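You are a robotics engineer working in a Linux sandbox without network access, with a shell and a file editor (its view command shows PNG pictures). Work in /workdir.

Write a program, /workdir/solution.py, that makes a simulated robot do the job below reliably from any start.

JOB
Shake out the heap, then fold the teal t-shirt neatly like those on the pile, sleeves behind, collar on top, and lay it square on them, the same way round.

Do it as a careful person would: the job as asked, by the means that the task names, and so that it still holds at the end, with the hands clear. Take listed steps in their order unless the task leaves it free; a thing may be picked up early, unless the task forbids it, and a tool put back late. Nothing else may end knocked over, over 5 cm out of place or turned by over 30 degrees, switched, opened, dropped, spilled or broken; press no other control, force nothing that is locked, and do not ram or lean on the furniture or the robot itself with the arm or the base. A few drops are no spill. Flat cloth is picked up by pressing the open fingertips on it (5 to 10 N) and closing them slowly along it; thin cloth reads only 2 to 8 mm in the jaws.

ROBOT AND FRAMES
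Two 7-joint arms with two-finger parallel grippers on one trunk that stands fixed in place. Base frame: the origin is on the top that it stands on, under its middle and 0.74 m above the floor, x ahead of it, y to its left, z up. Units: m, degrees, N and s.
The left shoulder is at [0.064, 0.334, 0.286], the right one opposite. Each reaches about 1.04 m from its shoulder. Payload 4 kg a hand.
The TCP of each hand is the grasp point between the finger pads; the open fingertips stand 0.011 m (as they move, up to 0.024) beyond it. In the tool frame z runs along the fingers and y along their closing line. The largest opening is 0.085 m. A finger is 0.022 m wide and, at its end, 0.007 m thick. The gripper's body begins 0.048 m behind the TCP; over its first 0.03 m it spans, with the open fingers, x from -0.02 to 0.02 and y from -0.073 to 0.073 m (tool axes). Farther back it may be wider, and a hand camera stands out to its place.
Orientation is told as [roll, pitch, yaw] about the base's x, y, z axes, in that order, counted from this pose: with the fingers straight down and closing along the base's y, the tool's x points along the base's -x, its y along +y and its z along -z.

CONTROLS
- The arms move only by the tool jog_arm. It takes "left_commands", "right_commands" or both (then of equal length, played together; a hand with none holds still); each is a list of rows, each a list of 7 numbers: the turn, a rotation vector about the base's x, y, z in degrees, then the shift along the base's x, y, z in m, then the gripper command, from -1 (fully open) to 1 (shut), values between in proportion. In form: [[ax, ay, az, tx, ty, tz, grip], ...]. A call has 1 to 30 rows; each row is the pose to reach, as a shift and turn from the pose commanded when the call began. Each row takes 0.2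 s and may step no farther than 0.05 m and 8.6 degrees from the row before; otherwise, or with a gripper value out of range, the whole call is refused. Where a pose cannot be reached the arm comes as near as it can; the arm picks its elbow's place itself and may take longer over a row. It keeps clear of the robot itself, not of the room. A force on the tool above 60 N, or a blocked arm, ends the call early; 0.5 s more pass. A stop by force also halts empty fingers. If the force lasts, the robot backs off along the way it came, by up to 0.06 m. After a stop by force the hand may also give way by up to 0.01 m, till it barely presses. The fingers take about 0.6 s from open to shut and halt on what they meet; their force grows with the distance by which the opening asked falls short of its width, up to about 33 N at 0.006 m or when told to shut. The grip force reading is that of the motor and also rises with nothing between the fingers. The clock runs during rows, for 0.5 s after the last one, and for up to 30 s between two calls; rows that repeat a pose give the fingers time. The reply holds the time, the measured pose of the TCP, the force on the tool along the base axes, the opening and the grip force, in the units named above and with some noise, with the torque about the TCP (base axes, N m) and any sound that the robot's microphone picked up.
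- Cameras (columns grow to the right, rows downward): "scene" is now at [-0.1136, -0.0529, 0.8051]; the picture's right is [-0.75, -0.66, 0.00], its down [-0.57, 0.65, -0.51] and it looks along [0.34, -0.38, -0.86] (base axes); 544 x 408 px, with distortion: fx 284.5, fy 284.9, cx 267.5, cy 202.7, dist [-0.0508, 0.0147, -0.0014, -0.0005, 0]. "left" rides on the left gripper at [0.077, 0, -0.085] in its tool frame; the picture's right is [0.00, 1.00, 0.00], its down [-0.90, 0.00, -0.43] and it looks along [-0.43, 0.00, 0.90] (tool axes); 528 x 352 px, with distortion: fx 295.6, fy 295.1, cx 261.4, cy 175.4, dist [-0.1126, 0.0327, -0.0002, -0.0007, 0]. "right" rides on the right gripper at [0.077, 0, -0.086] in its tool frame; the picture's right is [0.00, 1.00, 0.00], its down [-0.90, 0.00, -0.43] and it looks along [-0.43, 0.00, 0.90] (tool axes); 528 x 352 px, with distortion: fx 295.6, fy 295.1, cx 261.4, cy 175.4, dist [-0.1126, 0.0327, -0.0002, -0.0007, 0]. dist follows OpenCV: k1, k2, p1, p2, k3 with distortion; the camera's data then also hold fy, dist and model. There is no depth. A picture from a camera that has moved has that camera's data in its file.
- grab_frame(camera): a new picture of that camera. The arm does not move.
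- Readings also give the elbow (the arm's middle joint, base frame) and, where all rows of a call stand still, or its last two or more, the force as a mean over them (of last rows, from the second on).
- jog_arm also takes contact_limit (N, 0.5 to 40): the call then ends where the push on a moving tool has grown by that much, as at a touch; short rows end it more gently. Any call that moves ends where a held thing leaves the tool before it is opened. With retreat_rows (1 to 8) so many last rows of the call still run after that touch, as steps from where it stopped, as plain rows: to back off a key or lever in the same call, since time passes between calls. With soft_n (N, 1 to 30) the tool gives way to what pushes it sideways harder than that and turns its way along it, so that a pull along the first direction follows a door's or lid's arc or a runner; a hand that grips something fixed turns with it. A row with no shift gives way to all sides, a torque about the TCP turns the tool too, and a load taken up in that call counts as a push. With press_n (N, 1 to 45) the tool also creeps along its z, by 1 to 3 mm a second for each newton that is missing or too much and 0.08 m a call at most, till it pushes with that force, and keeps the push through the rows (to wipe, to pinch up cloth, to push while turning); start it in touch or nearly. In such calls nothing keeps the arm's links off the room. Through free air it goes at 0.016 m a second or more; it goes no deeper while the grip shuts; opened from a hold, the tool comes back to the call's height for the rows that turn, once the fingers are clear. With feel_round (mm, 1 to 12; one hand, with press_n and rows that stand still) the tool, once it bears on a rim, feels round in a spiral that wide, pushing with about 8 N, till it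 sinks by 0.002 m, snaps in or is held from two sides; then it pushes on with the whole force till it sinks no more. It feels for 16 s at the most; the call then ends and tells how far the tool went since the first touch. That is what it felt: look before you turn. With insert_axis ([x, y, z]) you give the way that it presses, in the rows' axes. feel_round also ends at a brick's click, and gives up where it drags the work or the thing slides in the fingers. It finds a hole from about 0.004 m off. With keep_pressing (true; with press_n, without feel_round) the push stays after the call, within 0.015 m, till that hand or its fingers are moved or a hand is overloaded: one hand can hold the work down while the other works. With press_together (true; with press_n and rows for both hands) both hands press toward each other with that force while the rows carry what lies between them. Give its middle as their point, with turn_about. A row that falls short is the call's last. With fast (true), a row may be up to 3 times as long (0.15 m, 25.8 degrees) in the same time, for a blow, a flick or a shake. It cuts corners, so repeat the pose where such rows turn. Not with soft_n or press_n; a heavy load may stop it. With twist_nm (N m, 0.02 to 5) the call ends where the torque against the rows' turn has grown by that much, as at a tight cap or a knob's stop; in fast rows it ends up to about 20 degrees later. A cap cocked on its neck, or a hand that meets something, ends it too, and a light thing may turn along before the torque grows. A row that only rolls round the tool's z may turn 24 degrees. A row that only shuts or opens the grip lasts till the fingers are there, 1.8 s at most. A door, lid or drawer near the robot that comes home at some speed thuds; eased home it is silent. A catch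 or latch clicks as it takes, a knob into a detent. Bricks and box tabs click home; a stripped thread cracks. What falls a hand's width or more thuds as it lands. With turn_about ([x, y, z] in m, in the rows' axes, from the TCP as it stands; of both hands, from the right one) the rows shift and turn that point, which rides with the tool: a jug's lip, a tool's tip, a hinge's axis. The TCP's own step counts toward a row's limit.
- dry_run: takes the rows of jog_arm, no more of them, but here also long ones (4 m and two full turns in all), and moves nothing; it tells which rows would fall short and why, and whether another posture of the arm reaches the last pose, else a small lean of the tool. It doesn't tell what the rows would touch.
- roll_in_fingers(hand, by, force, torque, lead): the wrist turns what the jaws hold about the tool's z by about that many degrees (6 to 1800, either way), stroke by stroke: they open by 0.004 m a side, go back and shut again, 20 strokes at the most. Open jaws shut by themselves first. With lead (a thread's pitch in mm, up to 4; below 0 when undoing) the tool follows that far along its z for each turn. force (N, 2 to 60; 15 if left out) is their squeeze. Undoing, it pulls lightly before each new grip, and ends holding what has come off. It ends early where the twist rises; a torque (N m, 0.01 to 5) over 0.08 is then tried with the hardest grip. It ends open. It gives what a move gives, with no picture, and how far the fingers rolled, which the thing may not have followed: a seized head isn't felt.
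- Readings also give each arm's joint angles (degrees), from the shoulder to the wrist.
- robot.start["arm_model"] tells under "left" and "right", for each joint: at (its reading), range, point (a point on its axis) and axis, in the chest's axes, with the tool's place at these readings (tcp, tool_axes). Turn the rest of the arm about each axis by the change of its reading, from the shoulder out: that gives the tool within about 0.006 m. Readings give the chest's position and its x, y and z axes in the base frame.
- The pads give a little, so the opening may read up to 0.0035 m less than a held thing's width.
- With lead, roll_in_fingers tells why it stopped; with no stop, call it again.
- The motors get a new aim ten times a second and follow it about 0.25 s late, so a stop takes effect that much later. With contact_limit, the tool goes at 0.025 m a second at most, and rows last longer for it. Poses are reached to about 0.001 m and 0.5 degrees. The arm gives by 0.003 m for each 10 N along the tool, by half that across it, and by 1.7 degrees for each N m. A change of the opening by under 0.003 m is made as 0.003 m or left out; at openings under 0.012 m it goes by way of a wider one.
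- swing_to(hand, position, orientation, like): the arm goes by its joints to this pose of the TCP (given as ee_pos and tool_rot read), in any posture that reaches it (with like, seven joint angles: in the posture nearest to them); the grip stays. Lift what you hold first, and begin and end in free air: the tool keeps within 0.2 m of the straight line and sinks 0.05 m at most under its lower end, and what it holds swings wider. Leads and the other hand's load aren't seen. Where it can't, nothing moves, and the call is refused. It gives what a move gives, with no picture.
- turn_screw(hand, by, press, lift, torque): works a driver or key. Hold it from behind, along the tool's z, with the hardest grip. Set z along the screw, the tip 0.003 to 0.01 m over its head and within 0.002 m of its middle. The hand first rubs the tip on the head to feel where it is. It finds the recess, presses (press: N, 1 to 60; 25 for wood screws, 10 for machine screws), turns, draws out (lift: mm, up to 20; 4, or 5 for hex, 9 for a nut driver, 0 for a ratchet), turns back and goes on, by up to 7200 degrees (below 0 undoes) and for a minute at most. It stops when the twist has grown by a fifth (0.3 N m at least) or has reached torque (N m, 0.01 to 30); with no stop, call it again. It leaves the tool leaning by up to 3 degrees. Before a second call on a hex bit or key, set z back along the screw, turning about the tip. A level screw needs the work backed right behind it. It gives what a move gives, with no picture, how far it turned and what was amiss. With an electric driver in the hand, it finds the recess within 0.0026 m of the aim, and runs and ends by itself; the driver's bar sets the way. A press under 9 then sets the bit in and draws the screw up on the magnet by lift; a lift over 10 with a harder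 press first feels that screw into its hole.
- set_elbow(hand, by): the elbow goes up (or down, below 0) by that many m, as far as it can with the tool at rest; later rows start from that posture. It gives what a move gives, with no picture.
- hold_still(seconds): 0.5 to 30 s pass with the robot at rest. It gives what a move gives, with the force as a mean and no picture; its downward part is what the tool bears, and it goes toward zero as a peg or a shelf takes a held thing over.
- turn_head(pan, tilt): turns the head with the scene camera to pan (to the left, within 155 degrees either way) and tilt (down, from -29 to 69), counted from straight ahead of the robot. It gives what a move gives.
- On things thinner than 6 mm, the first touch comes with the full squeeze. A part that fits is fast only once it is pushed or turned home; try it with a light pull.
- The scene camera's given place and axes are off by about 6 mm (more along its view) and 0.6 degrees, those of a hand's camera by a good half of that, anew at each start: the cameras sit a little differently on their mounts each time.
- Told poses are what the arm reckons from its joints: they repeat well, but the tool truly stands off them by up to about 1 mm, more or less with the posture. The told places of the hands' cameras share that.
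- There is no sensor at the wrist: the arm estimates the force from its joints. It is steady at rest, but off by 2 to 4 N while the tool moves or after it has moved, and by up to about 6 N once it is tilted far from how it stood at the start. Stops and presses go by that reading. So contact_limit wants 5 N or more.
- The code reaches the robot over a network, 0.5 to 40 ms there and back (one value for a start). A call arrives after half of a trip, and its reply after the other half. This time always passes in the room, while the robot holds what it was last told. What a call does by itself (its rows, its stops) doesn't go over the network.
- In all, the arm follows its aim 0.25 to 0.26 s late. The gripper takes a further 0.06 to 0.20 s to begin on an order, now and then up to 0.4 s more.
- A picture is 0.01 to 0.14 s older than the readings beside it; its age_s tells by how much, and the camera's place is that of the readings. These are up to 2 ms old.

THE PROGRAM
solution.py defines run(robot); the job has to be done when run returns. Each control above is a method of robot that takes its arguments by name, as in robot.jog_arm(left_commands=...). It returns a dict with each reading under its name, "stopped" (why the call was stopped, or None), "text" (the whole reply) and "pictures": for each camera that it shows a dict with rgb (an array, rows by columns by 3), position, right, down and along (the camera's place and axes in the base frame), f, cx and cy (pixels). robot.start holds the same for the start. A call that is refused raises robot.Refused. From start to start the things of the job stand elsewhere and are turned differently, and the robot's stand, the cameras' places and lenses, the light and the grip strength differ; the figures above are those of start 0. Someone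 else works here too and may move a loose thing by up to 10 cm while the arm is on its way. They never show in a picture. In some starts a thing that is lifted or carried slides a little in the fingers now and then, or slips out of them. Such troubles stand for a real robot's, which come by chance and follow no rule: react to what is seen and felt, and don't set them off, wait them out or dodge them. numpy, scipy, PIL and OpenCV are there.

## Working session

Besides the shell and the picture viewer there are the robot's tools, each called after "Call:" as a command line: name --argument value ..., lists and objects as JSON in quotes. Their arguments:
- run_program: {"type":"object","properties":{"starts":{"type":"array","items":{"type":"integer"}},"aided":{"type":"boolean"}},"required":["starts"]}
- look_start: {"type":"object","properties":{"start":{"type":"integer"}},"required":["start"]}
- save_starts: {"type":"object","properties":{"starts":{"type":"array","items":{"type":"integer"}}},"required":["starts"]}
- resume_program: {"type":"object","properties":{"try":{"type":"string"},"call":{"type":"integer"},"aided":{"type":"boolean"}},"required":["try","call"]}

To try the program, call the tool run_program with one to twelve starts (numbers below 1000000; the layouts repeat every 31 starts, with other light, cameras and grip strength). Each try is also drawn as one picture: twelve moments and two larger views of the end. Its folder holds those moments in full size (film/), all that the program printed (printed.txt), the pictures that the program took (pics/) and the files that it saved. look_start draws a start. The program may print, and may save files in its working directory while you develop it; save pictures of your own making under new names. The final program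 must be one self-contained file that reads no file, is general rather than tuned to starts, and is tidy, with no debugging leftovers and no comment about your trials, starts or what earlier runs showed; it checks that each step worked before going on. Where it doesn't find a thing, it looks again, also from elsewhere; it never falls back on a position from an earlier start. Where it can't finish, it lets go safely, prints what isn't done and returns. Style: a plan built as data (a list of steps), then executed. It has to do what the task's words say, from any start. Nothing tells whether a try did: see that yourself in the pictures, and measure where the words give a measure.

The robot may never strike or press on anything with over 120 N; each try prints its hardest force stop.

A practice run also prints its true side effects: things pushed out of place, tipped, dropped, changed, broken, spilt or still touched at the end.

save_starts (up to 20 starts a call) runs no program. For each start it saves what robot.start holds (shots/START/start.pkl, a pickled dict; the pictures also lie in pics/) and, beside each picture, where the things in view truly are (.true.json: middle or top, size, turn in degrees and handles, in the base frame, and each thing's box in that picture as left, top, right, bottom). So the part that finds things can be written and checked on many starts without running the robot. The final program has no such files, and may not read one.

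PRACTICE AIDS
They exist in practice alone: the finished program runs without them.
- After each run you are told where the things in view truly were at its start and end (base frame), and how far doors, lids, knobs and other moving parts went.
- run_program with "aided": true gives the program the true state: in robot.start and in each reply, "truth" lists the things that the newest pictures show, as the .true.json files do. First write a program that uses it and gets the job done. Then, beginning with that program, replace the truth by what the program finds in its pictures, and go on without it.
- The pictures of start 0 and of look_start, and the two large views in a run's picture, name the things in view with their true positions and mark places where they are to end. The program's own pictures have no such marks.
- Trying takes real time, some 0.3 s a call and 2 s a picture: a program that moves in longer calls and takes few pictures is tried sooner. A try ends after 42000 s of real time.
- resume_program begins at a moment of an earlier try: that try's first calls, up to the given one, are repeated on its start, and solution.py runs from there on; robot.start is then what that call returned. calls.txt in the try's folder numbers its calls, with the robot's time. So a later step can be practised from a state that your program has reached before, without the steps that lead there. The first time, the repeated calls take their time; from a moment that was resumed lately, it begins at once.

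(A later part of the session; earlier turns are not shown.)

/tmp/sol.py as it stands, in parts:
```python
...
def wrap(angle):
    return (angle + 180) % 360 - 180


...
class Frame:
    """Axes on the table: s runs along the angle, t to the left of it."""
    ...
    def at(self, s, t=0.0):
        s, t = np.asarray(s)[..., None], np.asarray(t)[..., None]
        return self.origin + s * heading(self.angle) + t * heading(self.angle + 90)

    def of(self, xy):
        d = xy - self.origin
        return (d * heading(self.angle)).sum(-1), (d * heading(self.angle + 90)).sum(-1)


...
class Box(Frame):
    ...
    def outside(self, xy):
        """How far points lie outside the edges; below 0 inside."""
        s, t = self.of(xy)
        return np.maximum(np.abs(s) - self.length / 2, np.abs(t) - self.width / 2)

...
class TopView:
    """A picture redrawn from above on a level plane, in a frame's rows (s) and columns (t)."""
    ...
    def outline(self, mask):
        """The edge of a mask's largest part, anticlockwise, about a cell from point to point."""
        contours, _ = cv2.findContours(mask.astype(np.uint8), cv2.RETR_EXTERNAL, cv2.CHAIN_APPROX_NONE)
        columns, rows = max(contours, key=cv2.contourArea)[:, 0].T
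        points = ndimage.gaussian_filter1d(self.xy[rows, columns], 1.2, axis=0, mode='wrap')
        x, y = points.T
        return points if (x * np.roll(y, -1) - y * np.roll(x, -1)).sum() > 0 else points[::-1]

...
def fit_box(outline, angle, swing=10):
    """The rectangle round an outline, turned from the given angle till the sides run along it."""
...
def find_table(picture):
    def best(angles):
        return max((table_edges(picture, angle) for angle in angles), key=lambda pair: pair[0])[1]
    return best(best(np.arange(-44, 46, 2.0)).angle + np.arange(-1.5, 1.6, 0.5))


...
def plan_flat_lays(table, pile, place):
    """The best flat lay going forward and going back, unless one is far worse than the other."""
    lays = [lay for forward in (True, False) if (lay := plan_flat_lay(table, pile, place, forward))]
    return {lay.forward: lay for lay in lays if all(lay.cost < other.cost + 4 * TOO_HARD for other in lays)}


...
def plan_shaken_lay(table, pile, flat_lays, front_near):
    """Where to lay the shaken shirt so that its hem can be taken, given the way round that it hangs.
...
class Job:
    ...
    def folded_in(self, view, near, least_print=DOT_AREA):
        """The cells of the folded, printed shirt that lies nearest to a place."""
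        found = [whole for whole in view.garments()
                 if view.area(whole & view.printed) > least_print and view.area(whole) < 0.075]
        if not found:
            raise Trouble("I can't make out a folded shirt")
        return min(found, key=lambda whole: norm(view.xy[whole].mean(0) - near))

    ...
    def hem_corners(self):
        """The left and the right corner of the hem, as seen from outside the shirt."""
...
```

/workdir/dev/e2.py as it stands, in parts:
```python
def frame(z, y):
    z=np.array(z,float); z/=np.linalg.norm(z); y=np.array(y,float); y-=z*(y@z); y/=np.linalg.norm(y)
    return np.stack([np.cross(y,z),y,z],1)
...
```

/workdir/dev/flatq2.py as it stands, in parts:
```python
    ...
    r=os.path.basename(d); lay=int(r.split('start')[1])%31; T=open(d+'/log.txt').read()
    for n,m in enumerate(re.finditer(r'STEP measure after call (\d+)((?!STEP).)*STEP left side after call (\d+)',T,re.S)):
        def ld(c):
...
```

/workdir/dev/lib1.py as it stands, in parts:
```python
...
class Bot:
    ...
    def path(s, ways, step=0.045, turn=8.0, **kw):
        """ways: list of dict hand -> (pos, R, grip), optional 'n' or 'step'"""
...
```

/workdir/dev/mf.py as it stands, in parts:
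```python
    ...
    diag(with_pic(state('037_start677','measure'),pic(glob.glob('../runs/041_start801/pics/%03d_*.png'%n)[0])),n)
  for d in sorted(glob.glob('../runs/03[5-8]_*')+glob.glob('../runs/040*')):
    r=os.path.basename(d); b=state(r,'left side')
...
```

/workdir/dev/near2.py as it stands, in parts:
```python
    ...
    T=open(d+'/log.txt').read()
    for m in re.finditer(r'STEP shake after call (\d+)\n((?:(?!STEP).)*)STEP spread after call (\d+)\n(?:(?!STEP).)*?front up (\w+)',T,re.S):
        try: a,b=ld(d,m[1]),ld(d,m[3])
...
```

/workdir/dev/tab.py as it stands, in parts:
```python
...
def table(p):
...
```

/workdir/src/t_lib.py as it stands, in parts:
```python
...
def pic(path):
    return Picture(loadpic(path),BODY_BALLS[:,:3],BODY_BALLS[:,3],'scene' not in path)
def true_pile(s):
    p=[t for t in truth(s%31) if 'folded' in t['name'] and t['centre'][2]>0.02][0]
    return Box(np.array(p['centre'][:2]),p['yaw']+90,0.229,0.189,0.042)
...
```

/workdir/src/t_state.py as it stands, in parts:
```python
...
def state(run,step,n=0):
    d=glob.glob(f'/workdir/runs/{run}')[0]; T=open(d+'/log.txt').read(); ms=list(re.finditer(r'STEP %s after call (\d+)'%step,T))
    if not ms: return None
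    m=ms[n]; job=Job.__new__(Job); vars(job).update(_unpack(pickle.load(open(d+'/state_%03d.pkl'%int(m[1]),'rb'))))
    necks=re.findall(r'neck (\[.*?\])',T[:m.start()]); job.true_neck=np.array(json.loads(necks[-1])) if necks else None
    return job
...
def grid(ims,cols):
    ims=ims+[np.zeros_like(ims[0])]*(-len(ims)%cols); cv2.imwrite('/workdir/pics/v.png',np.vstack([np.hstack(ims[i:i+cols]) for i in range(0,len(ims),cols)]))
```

View /workdir/pics/v.png

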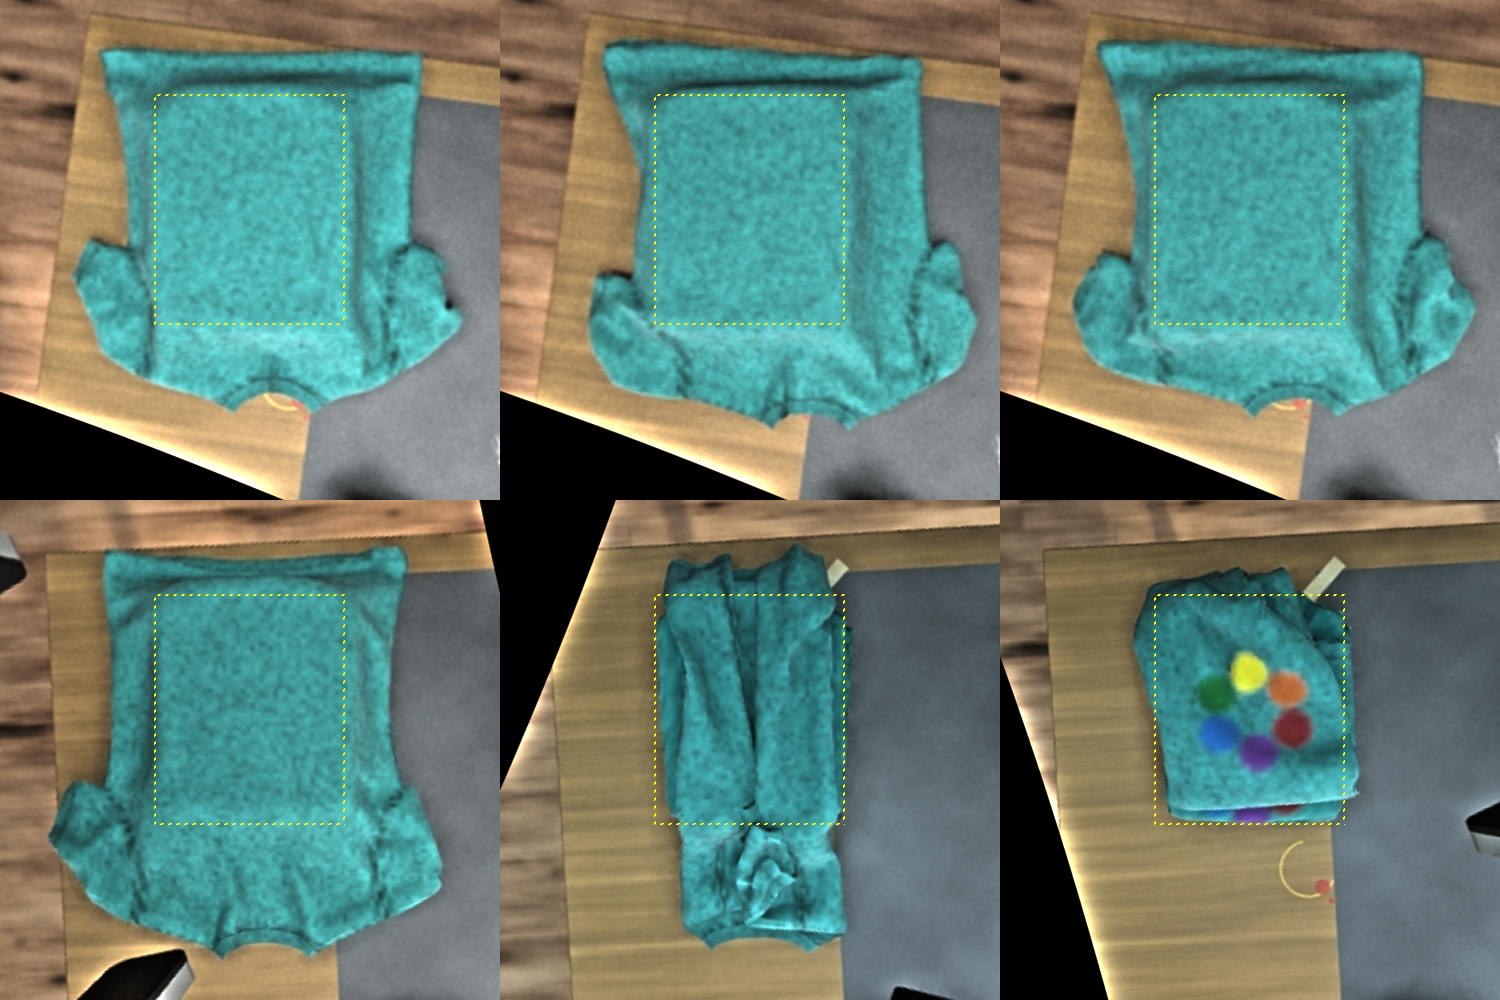

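```bash
cd /workdir/src; export PYTHONPATH=.:../dev:$PYTHONPATH; cat > /tmp/x.py <<'E'
from t_state import *
j=state('037_start677','shake')
f=sorted(glob.glob('../runs/041_start801/pics/*scene.png')); print(f)
T=find_table(pic(f[1])); print(T,j.table,j.pile,true_pile(26),sep='\n')
for t in (T,j.table):
    fl=plan_flat_lays(t,j.pile,j.pile); sh=plan_shaken_lay(t,j.pile,fl,True)
    for l in [*fl.values(),sh]: print(np.round(j.pile.of(l.frame.origin),3),round(wrap(l.frame.angle-j.pile.angle)),l.forward,l.run,round(l.cost,1))
ims=[]
for r,n in (('041_start801',78),('041_start801',83),('041_start801',85),('041_start801',93),('041_start801',98),('041_start801',100)):
    g=glob.glob('../runs/%s/pics/%03d_*.png'%(r,n))
    if g: ims.append(cv2.imread(g[0]))
print(' '.join(os.path.basename(x)[:5] for x in sorted(glob.glob('../runs/041_start801/pics/*.png'))[:32]))
grid(ims,3)
E
python3 /tmp/x.py; sed -n '18,60p' ../runs/041_start801/calls.txt | awk '{printf "%s %s %s; ",$1,$2,substr($4,1,4)}'; sed -n '/def feel_height/,/^    def [a-z_]*(/p' c_robot.py
```

```text
['../runs/041_start801/pics/000_scene.png', '../runs/041_start801/pics/005_scene.png', '../runs/041_start801/pics/025_scene.png', '../runs/041_start801/pics/030_scene.png', '../runs/041_start801/pics/072_scene.png']
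Box(origin=array([0.15377444, 0.0031098 ]), angle=np.float64(-44.5), length=np.float64(0.8049999999999828), width=np.float64(0.5199999999999686), top=0.0)
Box(origin=array([0.15196046, 0.00839748]), angle=np.float64(-44.5), length=np.float64(0.8049999999999828), width=np.float64(0.5249999999999685), top=0.0)
Box(origin=array([ 0.3469925 , -0.10326555]), angle=np.float64(-37.64442197619987), length=np.float64(0.22024931563297), width=np.float64(0.18661547028758302), top=np.float64(0.04040027415473134))
Box(origin=array([ 0.349, -0.104]), angle=-37.0, length=0.229, width=0.189, top=0.042)
[-0.26  0.  ] 0 True 0.41 18.0
[-0.   0.2] -90 False 0.29 9.5
[-0.26  0.  ] 0 True 0.41 18.0
[-0.   0.2] -90 False 0.29 9.2
000_l 000_r 000_s 005_s 010_l 014_l 020_r 024_r 025_s 030_s 034_r 036_r 039_r 054_r 059_l 061_r 072_s 078_r 083_l 085_r 093_l 098_l 100_r 113_r 119_l 124_l 126_r 140_r 144_l 146_r 159_r 164_l
18 68.9 grab; 19 71.1 swin; 20 83.7 swin; 21 84.7 turn; 22 84.7 grab; 23 92.1 swin; 24 92.8 jog_; 25 92.8 grab; 26 93.6 jog_; 27 93.6 grab; 28 96.2 swin; 29 97.0 jog_; 30 97.0 grab; 31 100.8 swin; 32 108.4 swin; 33 110.1 jog_; 34 111.3 jog_; 35 115.0 jog_; 36 116.1 jog_; 37 117.4 jog_; 38 141.1 swin; 39 145.2 swin; 40 145.9 jog_; 41 145.9 grab; 42 155.0 swin; 43 158.6 swin; 44 159.9 jog_; 45 159.9 grab; 46 160.7 jog_; 47 160.7 grab; 48 162.2 jog_; 49 164.3 jog_; 50 170.5 jog_; 51 172.4 jog_; 52 177.3 jog_; 53 183.7 jog_; 54 186.6 jog_; 55 186.6 grab; 56 192.3 jog_; 57 196.7 swin; 58 201.7 swin; 59 202.8 jog_; 60 202.8 grab;     def feel_height(self, xy):
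        """The height of what lies at a place, by a light touch of the shut fingers."""
        heights = (HOVER + 0.02, HOVER - 0.04, SHUT_TIPS + 0.005, HOVER + 0.02)
        route = min((solve_either([[Key(lifted(xy, z), yaw, freedom='pinch') for z in heights]])
                     for yaw in (0, 45, 90, 135)), key=lambda option: option.cost)
        hand, = route.keys
        self.approach(route)
        self.work_fingers([hand], [0.0])
        self.follow(route, 1, 2)
        height = np.inf
        for _ in range(4):              # a stop counts once it comes twice at the same height
            before, touched = height, self.play(self.rows(route, 2, 3), contact_limit=TOUCH)
            height = self.pose(hand)[2] - SHUT_TIPS
            if not touched or before - height < 0.006:
                break
        self.follow(route, 3)
        return min(before, height + 0.002) if touched else 0.0

    def picture(self, camera):
```

View /workdir/pics/v.png

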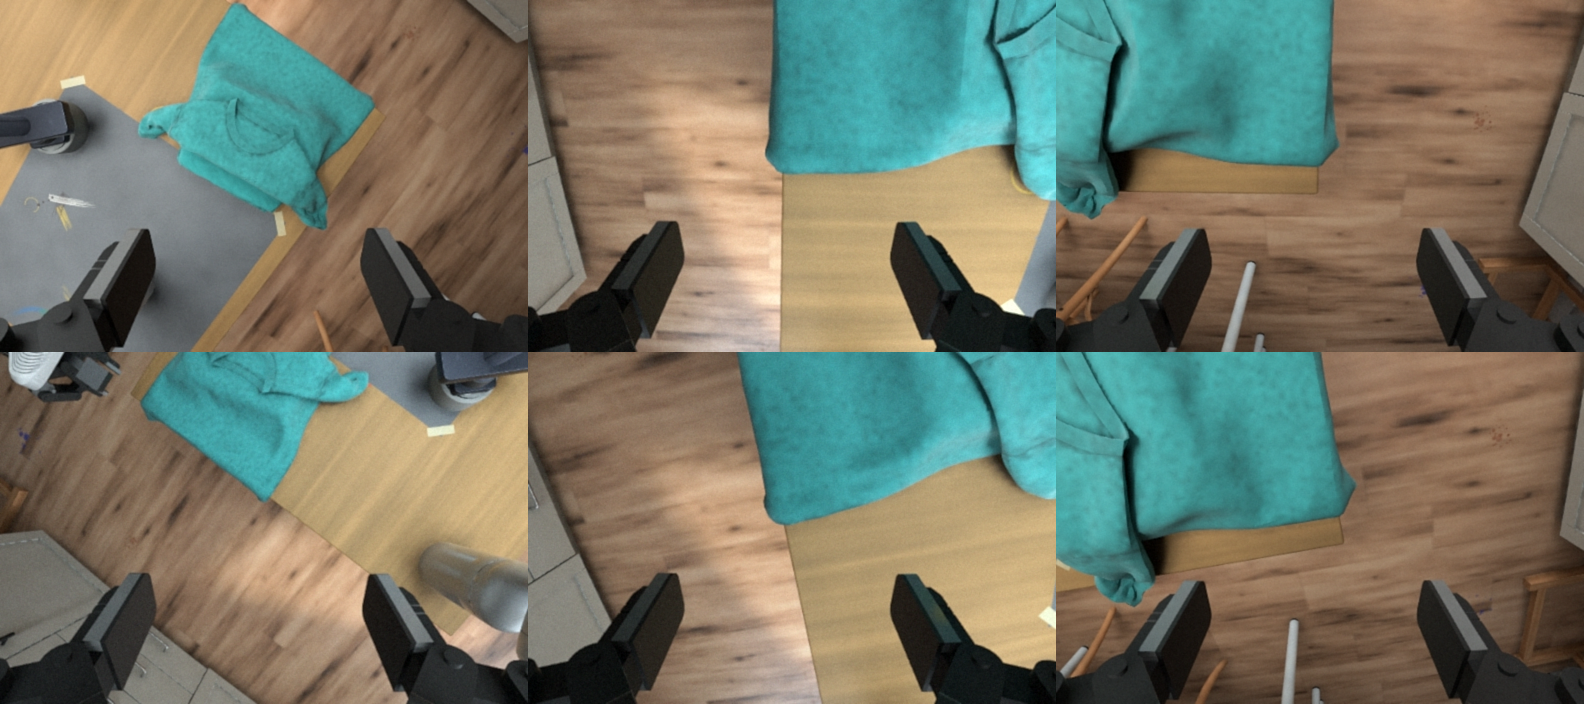

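```bash
cd /workdir/src; export PYTHONPATH=.:../dev:$PYTHONPATH; cat > /tmp/x.py <<'E'
from t_state import *
j=state('037_start677','shake')
T=find_table(pic('../runs/041_start801/pics/005_scene.png'))
v=TopView(pic('../runs/041_start801/pics/039_right.png'),Frame(j.pile.origin,0.0),0.028)
P=replace(fit_box(v.outline(j.folded_in(v,j.pile.origin)),j.pile.angle,20),top=0.041); print(P)
for p in (P,replace(P,origin=P.at(0.0,0.004)),replace(P,origin=P.at(0.0,-0.004))):
    fl=plan_flat_lays(T,p,p); sh=plan_shaken_lay(T,p,fl,True)
    for l in [*fl.values(),sh]: print(np.round(j.pile.of(l.frame.origin),3),round(wrap(l.frame.angle-j.pile.angle)),l.forward,l.run,round(l.cost,1))
for d in sorted(glob.glob('../runs/03[678]_*')+glob.glob('../runs/040*')):
    r=os.path.basename(d); a=state(r,'spread'); b=state(r,'measure')
    if not b: continue
    T=open(d+'/log.txt').read()
    if T[:T.index('STEP measure')].count('STEP shake')>1: continue
    a.outline=b.outline
    try: hem=a.hem_corners()
    except Trouble: continue
    print(r[-3:],'L%2d'%(int(r[-3:])%31),'B' if b.on_pile else ' ','lay',np.round(1000*np.array(a.pile.of(a.laid.origin))),round(wrap(a.laid.angle-a.pile.angle)),'taut',re.search(r'taut (\S+)',T)[1],'hem s',np.round(1000*a.laid.of(hem)[0]),'table',np.round(1000*a.table.outside(hem)),'pile',np.round(1000*a.pile.outside(hem)))
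E
python3 /tmp/x.py
```

```text
Box(origin=array([ 0.34464499, -0.09902682]), angle=np.float64(-37.14442197619987), length=np.float64(0.21972241242741125), width=np.float64(0.18667895929250408), top=0.041)
[-0.265 -0.   ] 0 True 0.41 18.0
[-0.006  0.202] -89 False 0.29 9.8
[-0.265  0.004] 0 True 0.41 17.9
[-0.006  0.206] -89 False 0.29 10.2
[-0.265 -0.004] 0 True 0.41 18.2
[-0.006  0.198] -89 False 0.29 9.5
633 L13   lay [-200. -340.] 90 taut 0.428 hem s [24.  7.] table [-261. -222.] pile [276. 241.]
636 L16 B lay [-240.  -80.] 20 taut 0.418 hem s [26. 15.] table [ -41. -187.] pile [171.  90.]
640 L20   lay [-480. -100.] 50 taut 0.429 hem s [23. 13.] table [-155. -345.] pile [493. 261.]
646 L26 B lay [ -40. -240.] 80 taut 0.49 hem s [-34.   8.] table [-47. -19.] pile [158. 171.]
647 L27   lay [-360. -260.] 50 taut 0.437 hem s [21. 16.] table [-142. -323.] pile [374. 241.]
651 L 0   lay [-240. -340.] 170 taut 0.405 hem s [ 7. 30.] table [-283. -281.] pile [380. 131.]
652 L 1 B lay [ -0. 220.] -90 taut 0.425 hem s [16. 32.] table [-40. -37.] pile [110.  94.]
654 L 3 B lay [-20. 200.] -90 taut 0.422 hem s [18. 41.] table [  5. -61.] pile [ 90. 118.]
656 L 5   lay [-320.   20.] -120 taut 0.435 hem s [19. 26.] table [-178.  -27.] pile [103. 378.]
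659 L 8   lay [-360.  -20.] -30 taut 0.424 hem s [14. 32.] table [ -67. -217.] pile [170. 309.]
664 L13   lay [-420. -140.] -30 taut 0.426 hem s [21. 36.] table [-163. -148.] pile [227. 370.]
665 L14   lay [  60. -380.] 140 taut 0.436 hem s [10. 33.] table [-69. -23.] pile [377. 120.]
667 L16 B lay [-100.  180.] -80 taut 0.409 hem s [21. 47.] table [  2. -36.] pile [ 84. 180.]
668 L17   lay [-320.   40.] -110 taut 0.341 hem s [117. 121.] table [-295.  -97.] pile [140. 419.]
669 L18 B lay [-40. 180.] -90 taut 0.411 hem s [30. 38.] table [-25. -20.] pile [ 58. 115.]
677 L26 B lay [ -0. 200.] -90 taut 0.457 hem s [21. 14.] table [-12. -40.] pile [85. 93.]
679 L28   lay [-320. -400.] 140 taut 0.417 hem s [40. 60.] table [-253. -389.] pile [371. 129.]
684 L 2 B lay [-20. 220.] -90 taut 0.415 hem s [ 3. 25.] table [11.  6.] pile [124. 103.]
686 L 4 B lay [-80. 200.] -90 taut 0.423 hem s [24. 33.] table [  4. -39.] pile [ 85. 145.]
689 L 7   lay [-420.   20.] -40 taut 0.419 hem s [34. 38.] table [ -72. -141.] pile [198. 394.]
691 L 9   lay [-260.  100.] -140 taut 0.432 hem s [28. 35.] table [-253.  -77.] pile [ 89. 297.]
692 L10   lay [-300.   60.] -120 taut 0.431 hem s [30. 43.] table [-187.  -40.] pile [ 95. 372.]
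693 L11 B lay [-40. 220.] -90 taut 0.413 hem s [32. 38.] table [-64. -64.] pile [ 96. 110.]
694 L12   lay [-300.   60.] -120 taut 0.432 hem s [31. 30.] table [-250. -103.] pile [ 87. 362.]
696 L14   lay [ 100. -380.] 150 taut 0.439 hem s [28. 35.] table [-59. -32.] pile [385. 117.]
697 L15   lay [-320. -180.] -180 taut 0.433 hem s [-16.  40.] table [-374. -254.] pile [193. 249.]
702 L20   lay [-280.  120.] -130 taut 0.421 hem s [24. 41.] table [-207.  -60.] pile [ 87. 338.]
704 L22   lay [-280.  180.] -130 taut 0.436 hem s [18. 36.] table [-208.  -59.] pile [ 83. 333.]
712 L30   lay [-320. -480.] 110 taut 0.478 hem s [-0. 41.] table [-175. -287.] pile [416. 271.]
745 L 1 B lay [  0. 220.] -90 taut 0.42 hem s [ 4. 32.] table [-34. -49.] pile [122.  95.]
748 L 4 B lay [-80. 200.] -90 taut 0.416 hem s [27. 39.] table [ -3. -55.] pile [ 82. 145.]
751 L 7   lay [-320.  100.] -120 taut 0.431 hem s [19. 42.] table [-157.  -53.] pile [110. 393.]
753 L 9   lay [-260.  120.] -140 taut 0.438 hem s [24. 31.] table [-236.  -59.] pile [ 82. 291.]
755 L11 B lay [-60. 220.] -90 taut 0.405 hem s [34. 42.] table [-50. -56.] pile [ 94. 134.]
757 L13   lay [-420. -140.] -30 taut 0.421 hem s [ 3. 35.] table [-193. -145.] pile [248. 375.]
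758 L14   lay [  60. -400.] 140 taut 0.431 hem s [25. 32.] table [-56. -39.] pile [393. 152.]
759 L15   lay [-320. -240.] 150 taut 0.439 hem s [-1. 41.] table [-297. -291.] pile [261. 143.]
760 L16 B lay [-40. 180.] -90 taut 0.406 hem s [11. 44.] table [-20. -19.] pile [ 75. 119.]
762 L18 B lay [-40. 180.] -90 taut 0.406 hem s [32. 28.] table [-32. -16.] pile [ 57. 109.]
763 L19   lay [-240. -240.] 160 taut 0.434 hem s [13. 38.] table [-288. -195.] pile [263. 102.]
769 L25   lay [-220.  -40.] -140 taut 0.418 hem s [18. 40.] table [-292.  -73.] pile [ 55. 263.]
```

```bash
cd /workdir; ls; ls old; ls src dev; cmp solution.py old/ctx22a/solution.py && echo same; wc -l solution.py src/*.py; ls runs | tail -15
```

```text
dev
old
pics
runs
shots
solution.py
src
start0
ctx10
ctx11
ctx12
ctx13
ctx14
ctx15
ctx16
ctx17
ctx18
ctx19
ctx20
ctx21
ctx22a
ctx9
src_018
dev:
allv.py
backlay.py
bskew.py
bskew2.py
carry.py
cen.py
clean.py
common.py
e1.py
e2.py
e3.py
e4.py
e5.py
e6.py
e_dry.py
ed.py
ends.py
extra_h.pkl
flare.py
flare2.py
flare3.py
flare4.py
flare5.py
flatq.py
flatq2.py
fn.py
fn2.py
fn3.py
fu.py
grips.py
half.py
hem.py
ids.py
kin.py
last.py
leans.py
lib0.py
lib1.py
maps.py
mf.py
mocksum.py
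mont.py
near2.py
own.py
piles.py
pl.py
prehalf.py
prfit.py
prfit2.py
rows.py
seq.py
sheet.py
sleeveB.py
steps.py
strip.py
t1.py
tab.py
tables.pkl
tr.py

src:
a_head.py
b_arm.py
build.sh
c_robot.py
d_vision.py
e_routes.py
f_steps.py
g_plan.py
t_lib.py
t_mock.py
t_plan.py
t_state.py
v0.py
v1.py
v10.py
v11.py
v12.py
v13.py
v14.py
v15.py
v16.py
v17.py
v18.py
v19.py
v2.py
v20.py
v21.py
v3.py
v4.py
v5.py
v6.py
v7.py
v8.py
v9.py
z_dev.py
  1930 solution.py
    95 src/a_head.py
   225 src/b_arm.py
   282 src/c_robot.py
   273 src/d_vision.py
   409 src/e_routes.py
   567 src/f_steps.py
    79 src/g_plan.py
    14 src/t_lib.py
   129 src/t_mock.py
    15 src/t_plan.py
    21 src/t_state.py
     0 src/v0.py
    38 src/v1.py
     8 src/v10.py
    26 src/v11.py
     4 src/v12.py
     1 src/v13.py
     1 src/v14.py
     1 src/v15.py
     3 src/v16.py
     1 src/v17.py
     4 src/v18.py
    27 src/v19.py
     9 src/v2.py
    35 src/v20.py
     8 src/v21.py
    16 src/v3.py
     8 src/v4.py
    13 src/v5.py
    17 src/v6.py
    10 src/v7.py
    12 src/v8.py
    19 src/v9.py
   151 src/z_dev.py
  4451 total
040_start762
040_start763
040_start769
041_start776
041_start777
041_start778
041_start783
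041_start785
041_start786
041_start792
041_start793
041_start797
041_start801
041_start803
041_start805cmp: old/ctx22a/solution.py: No such file or directory
```

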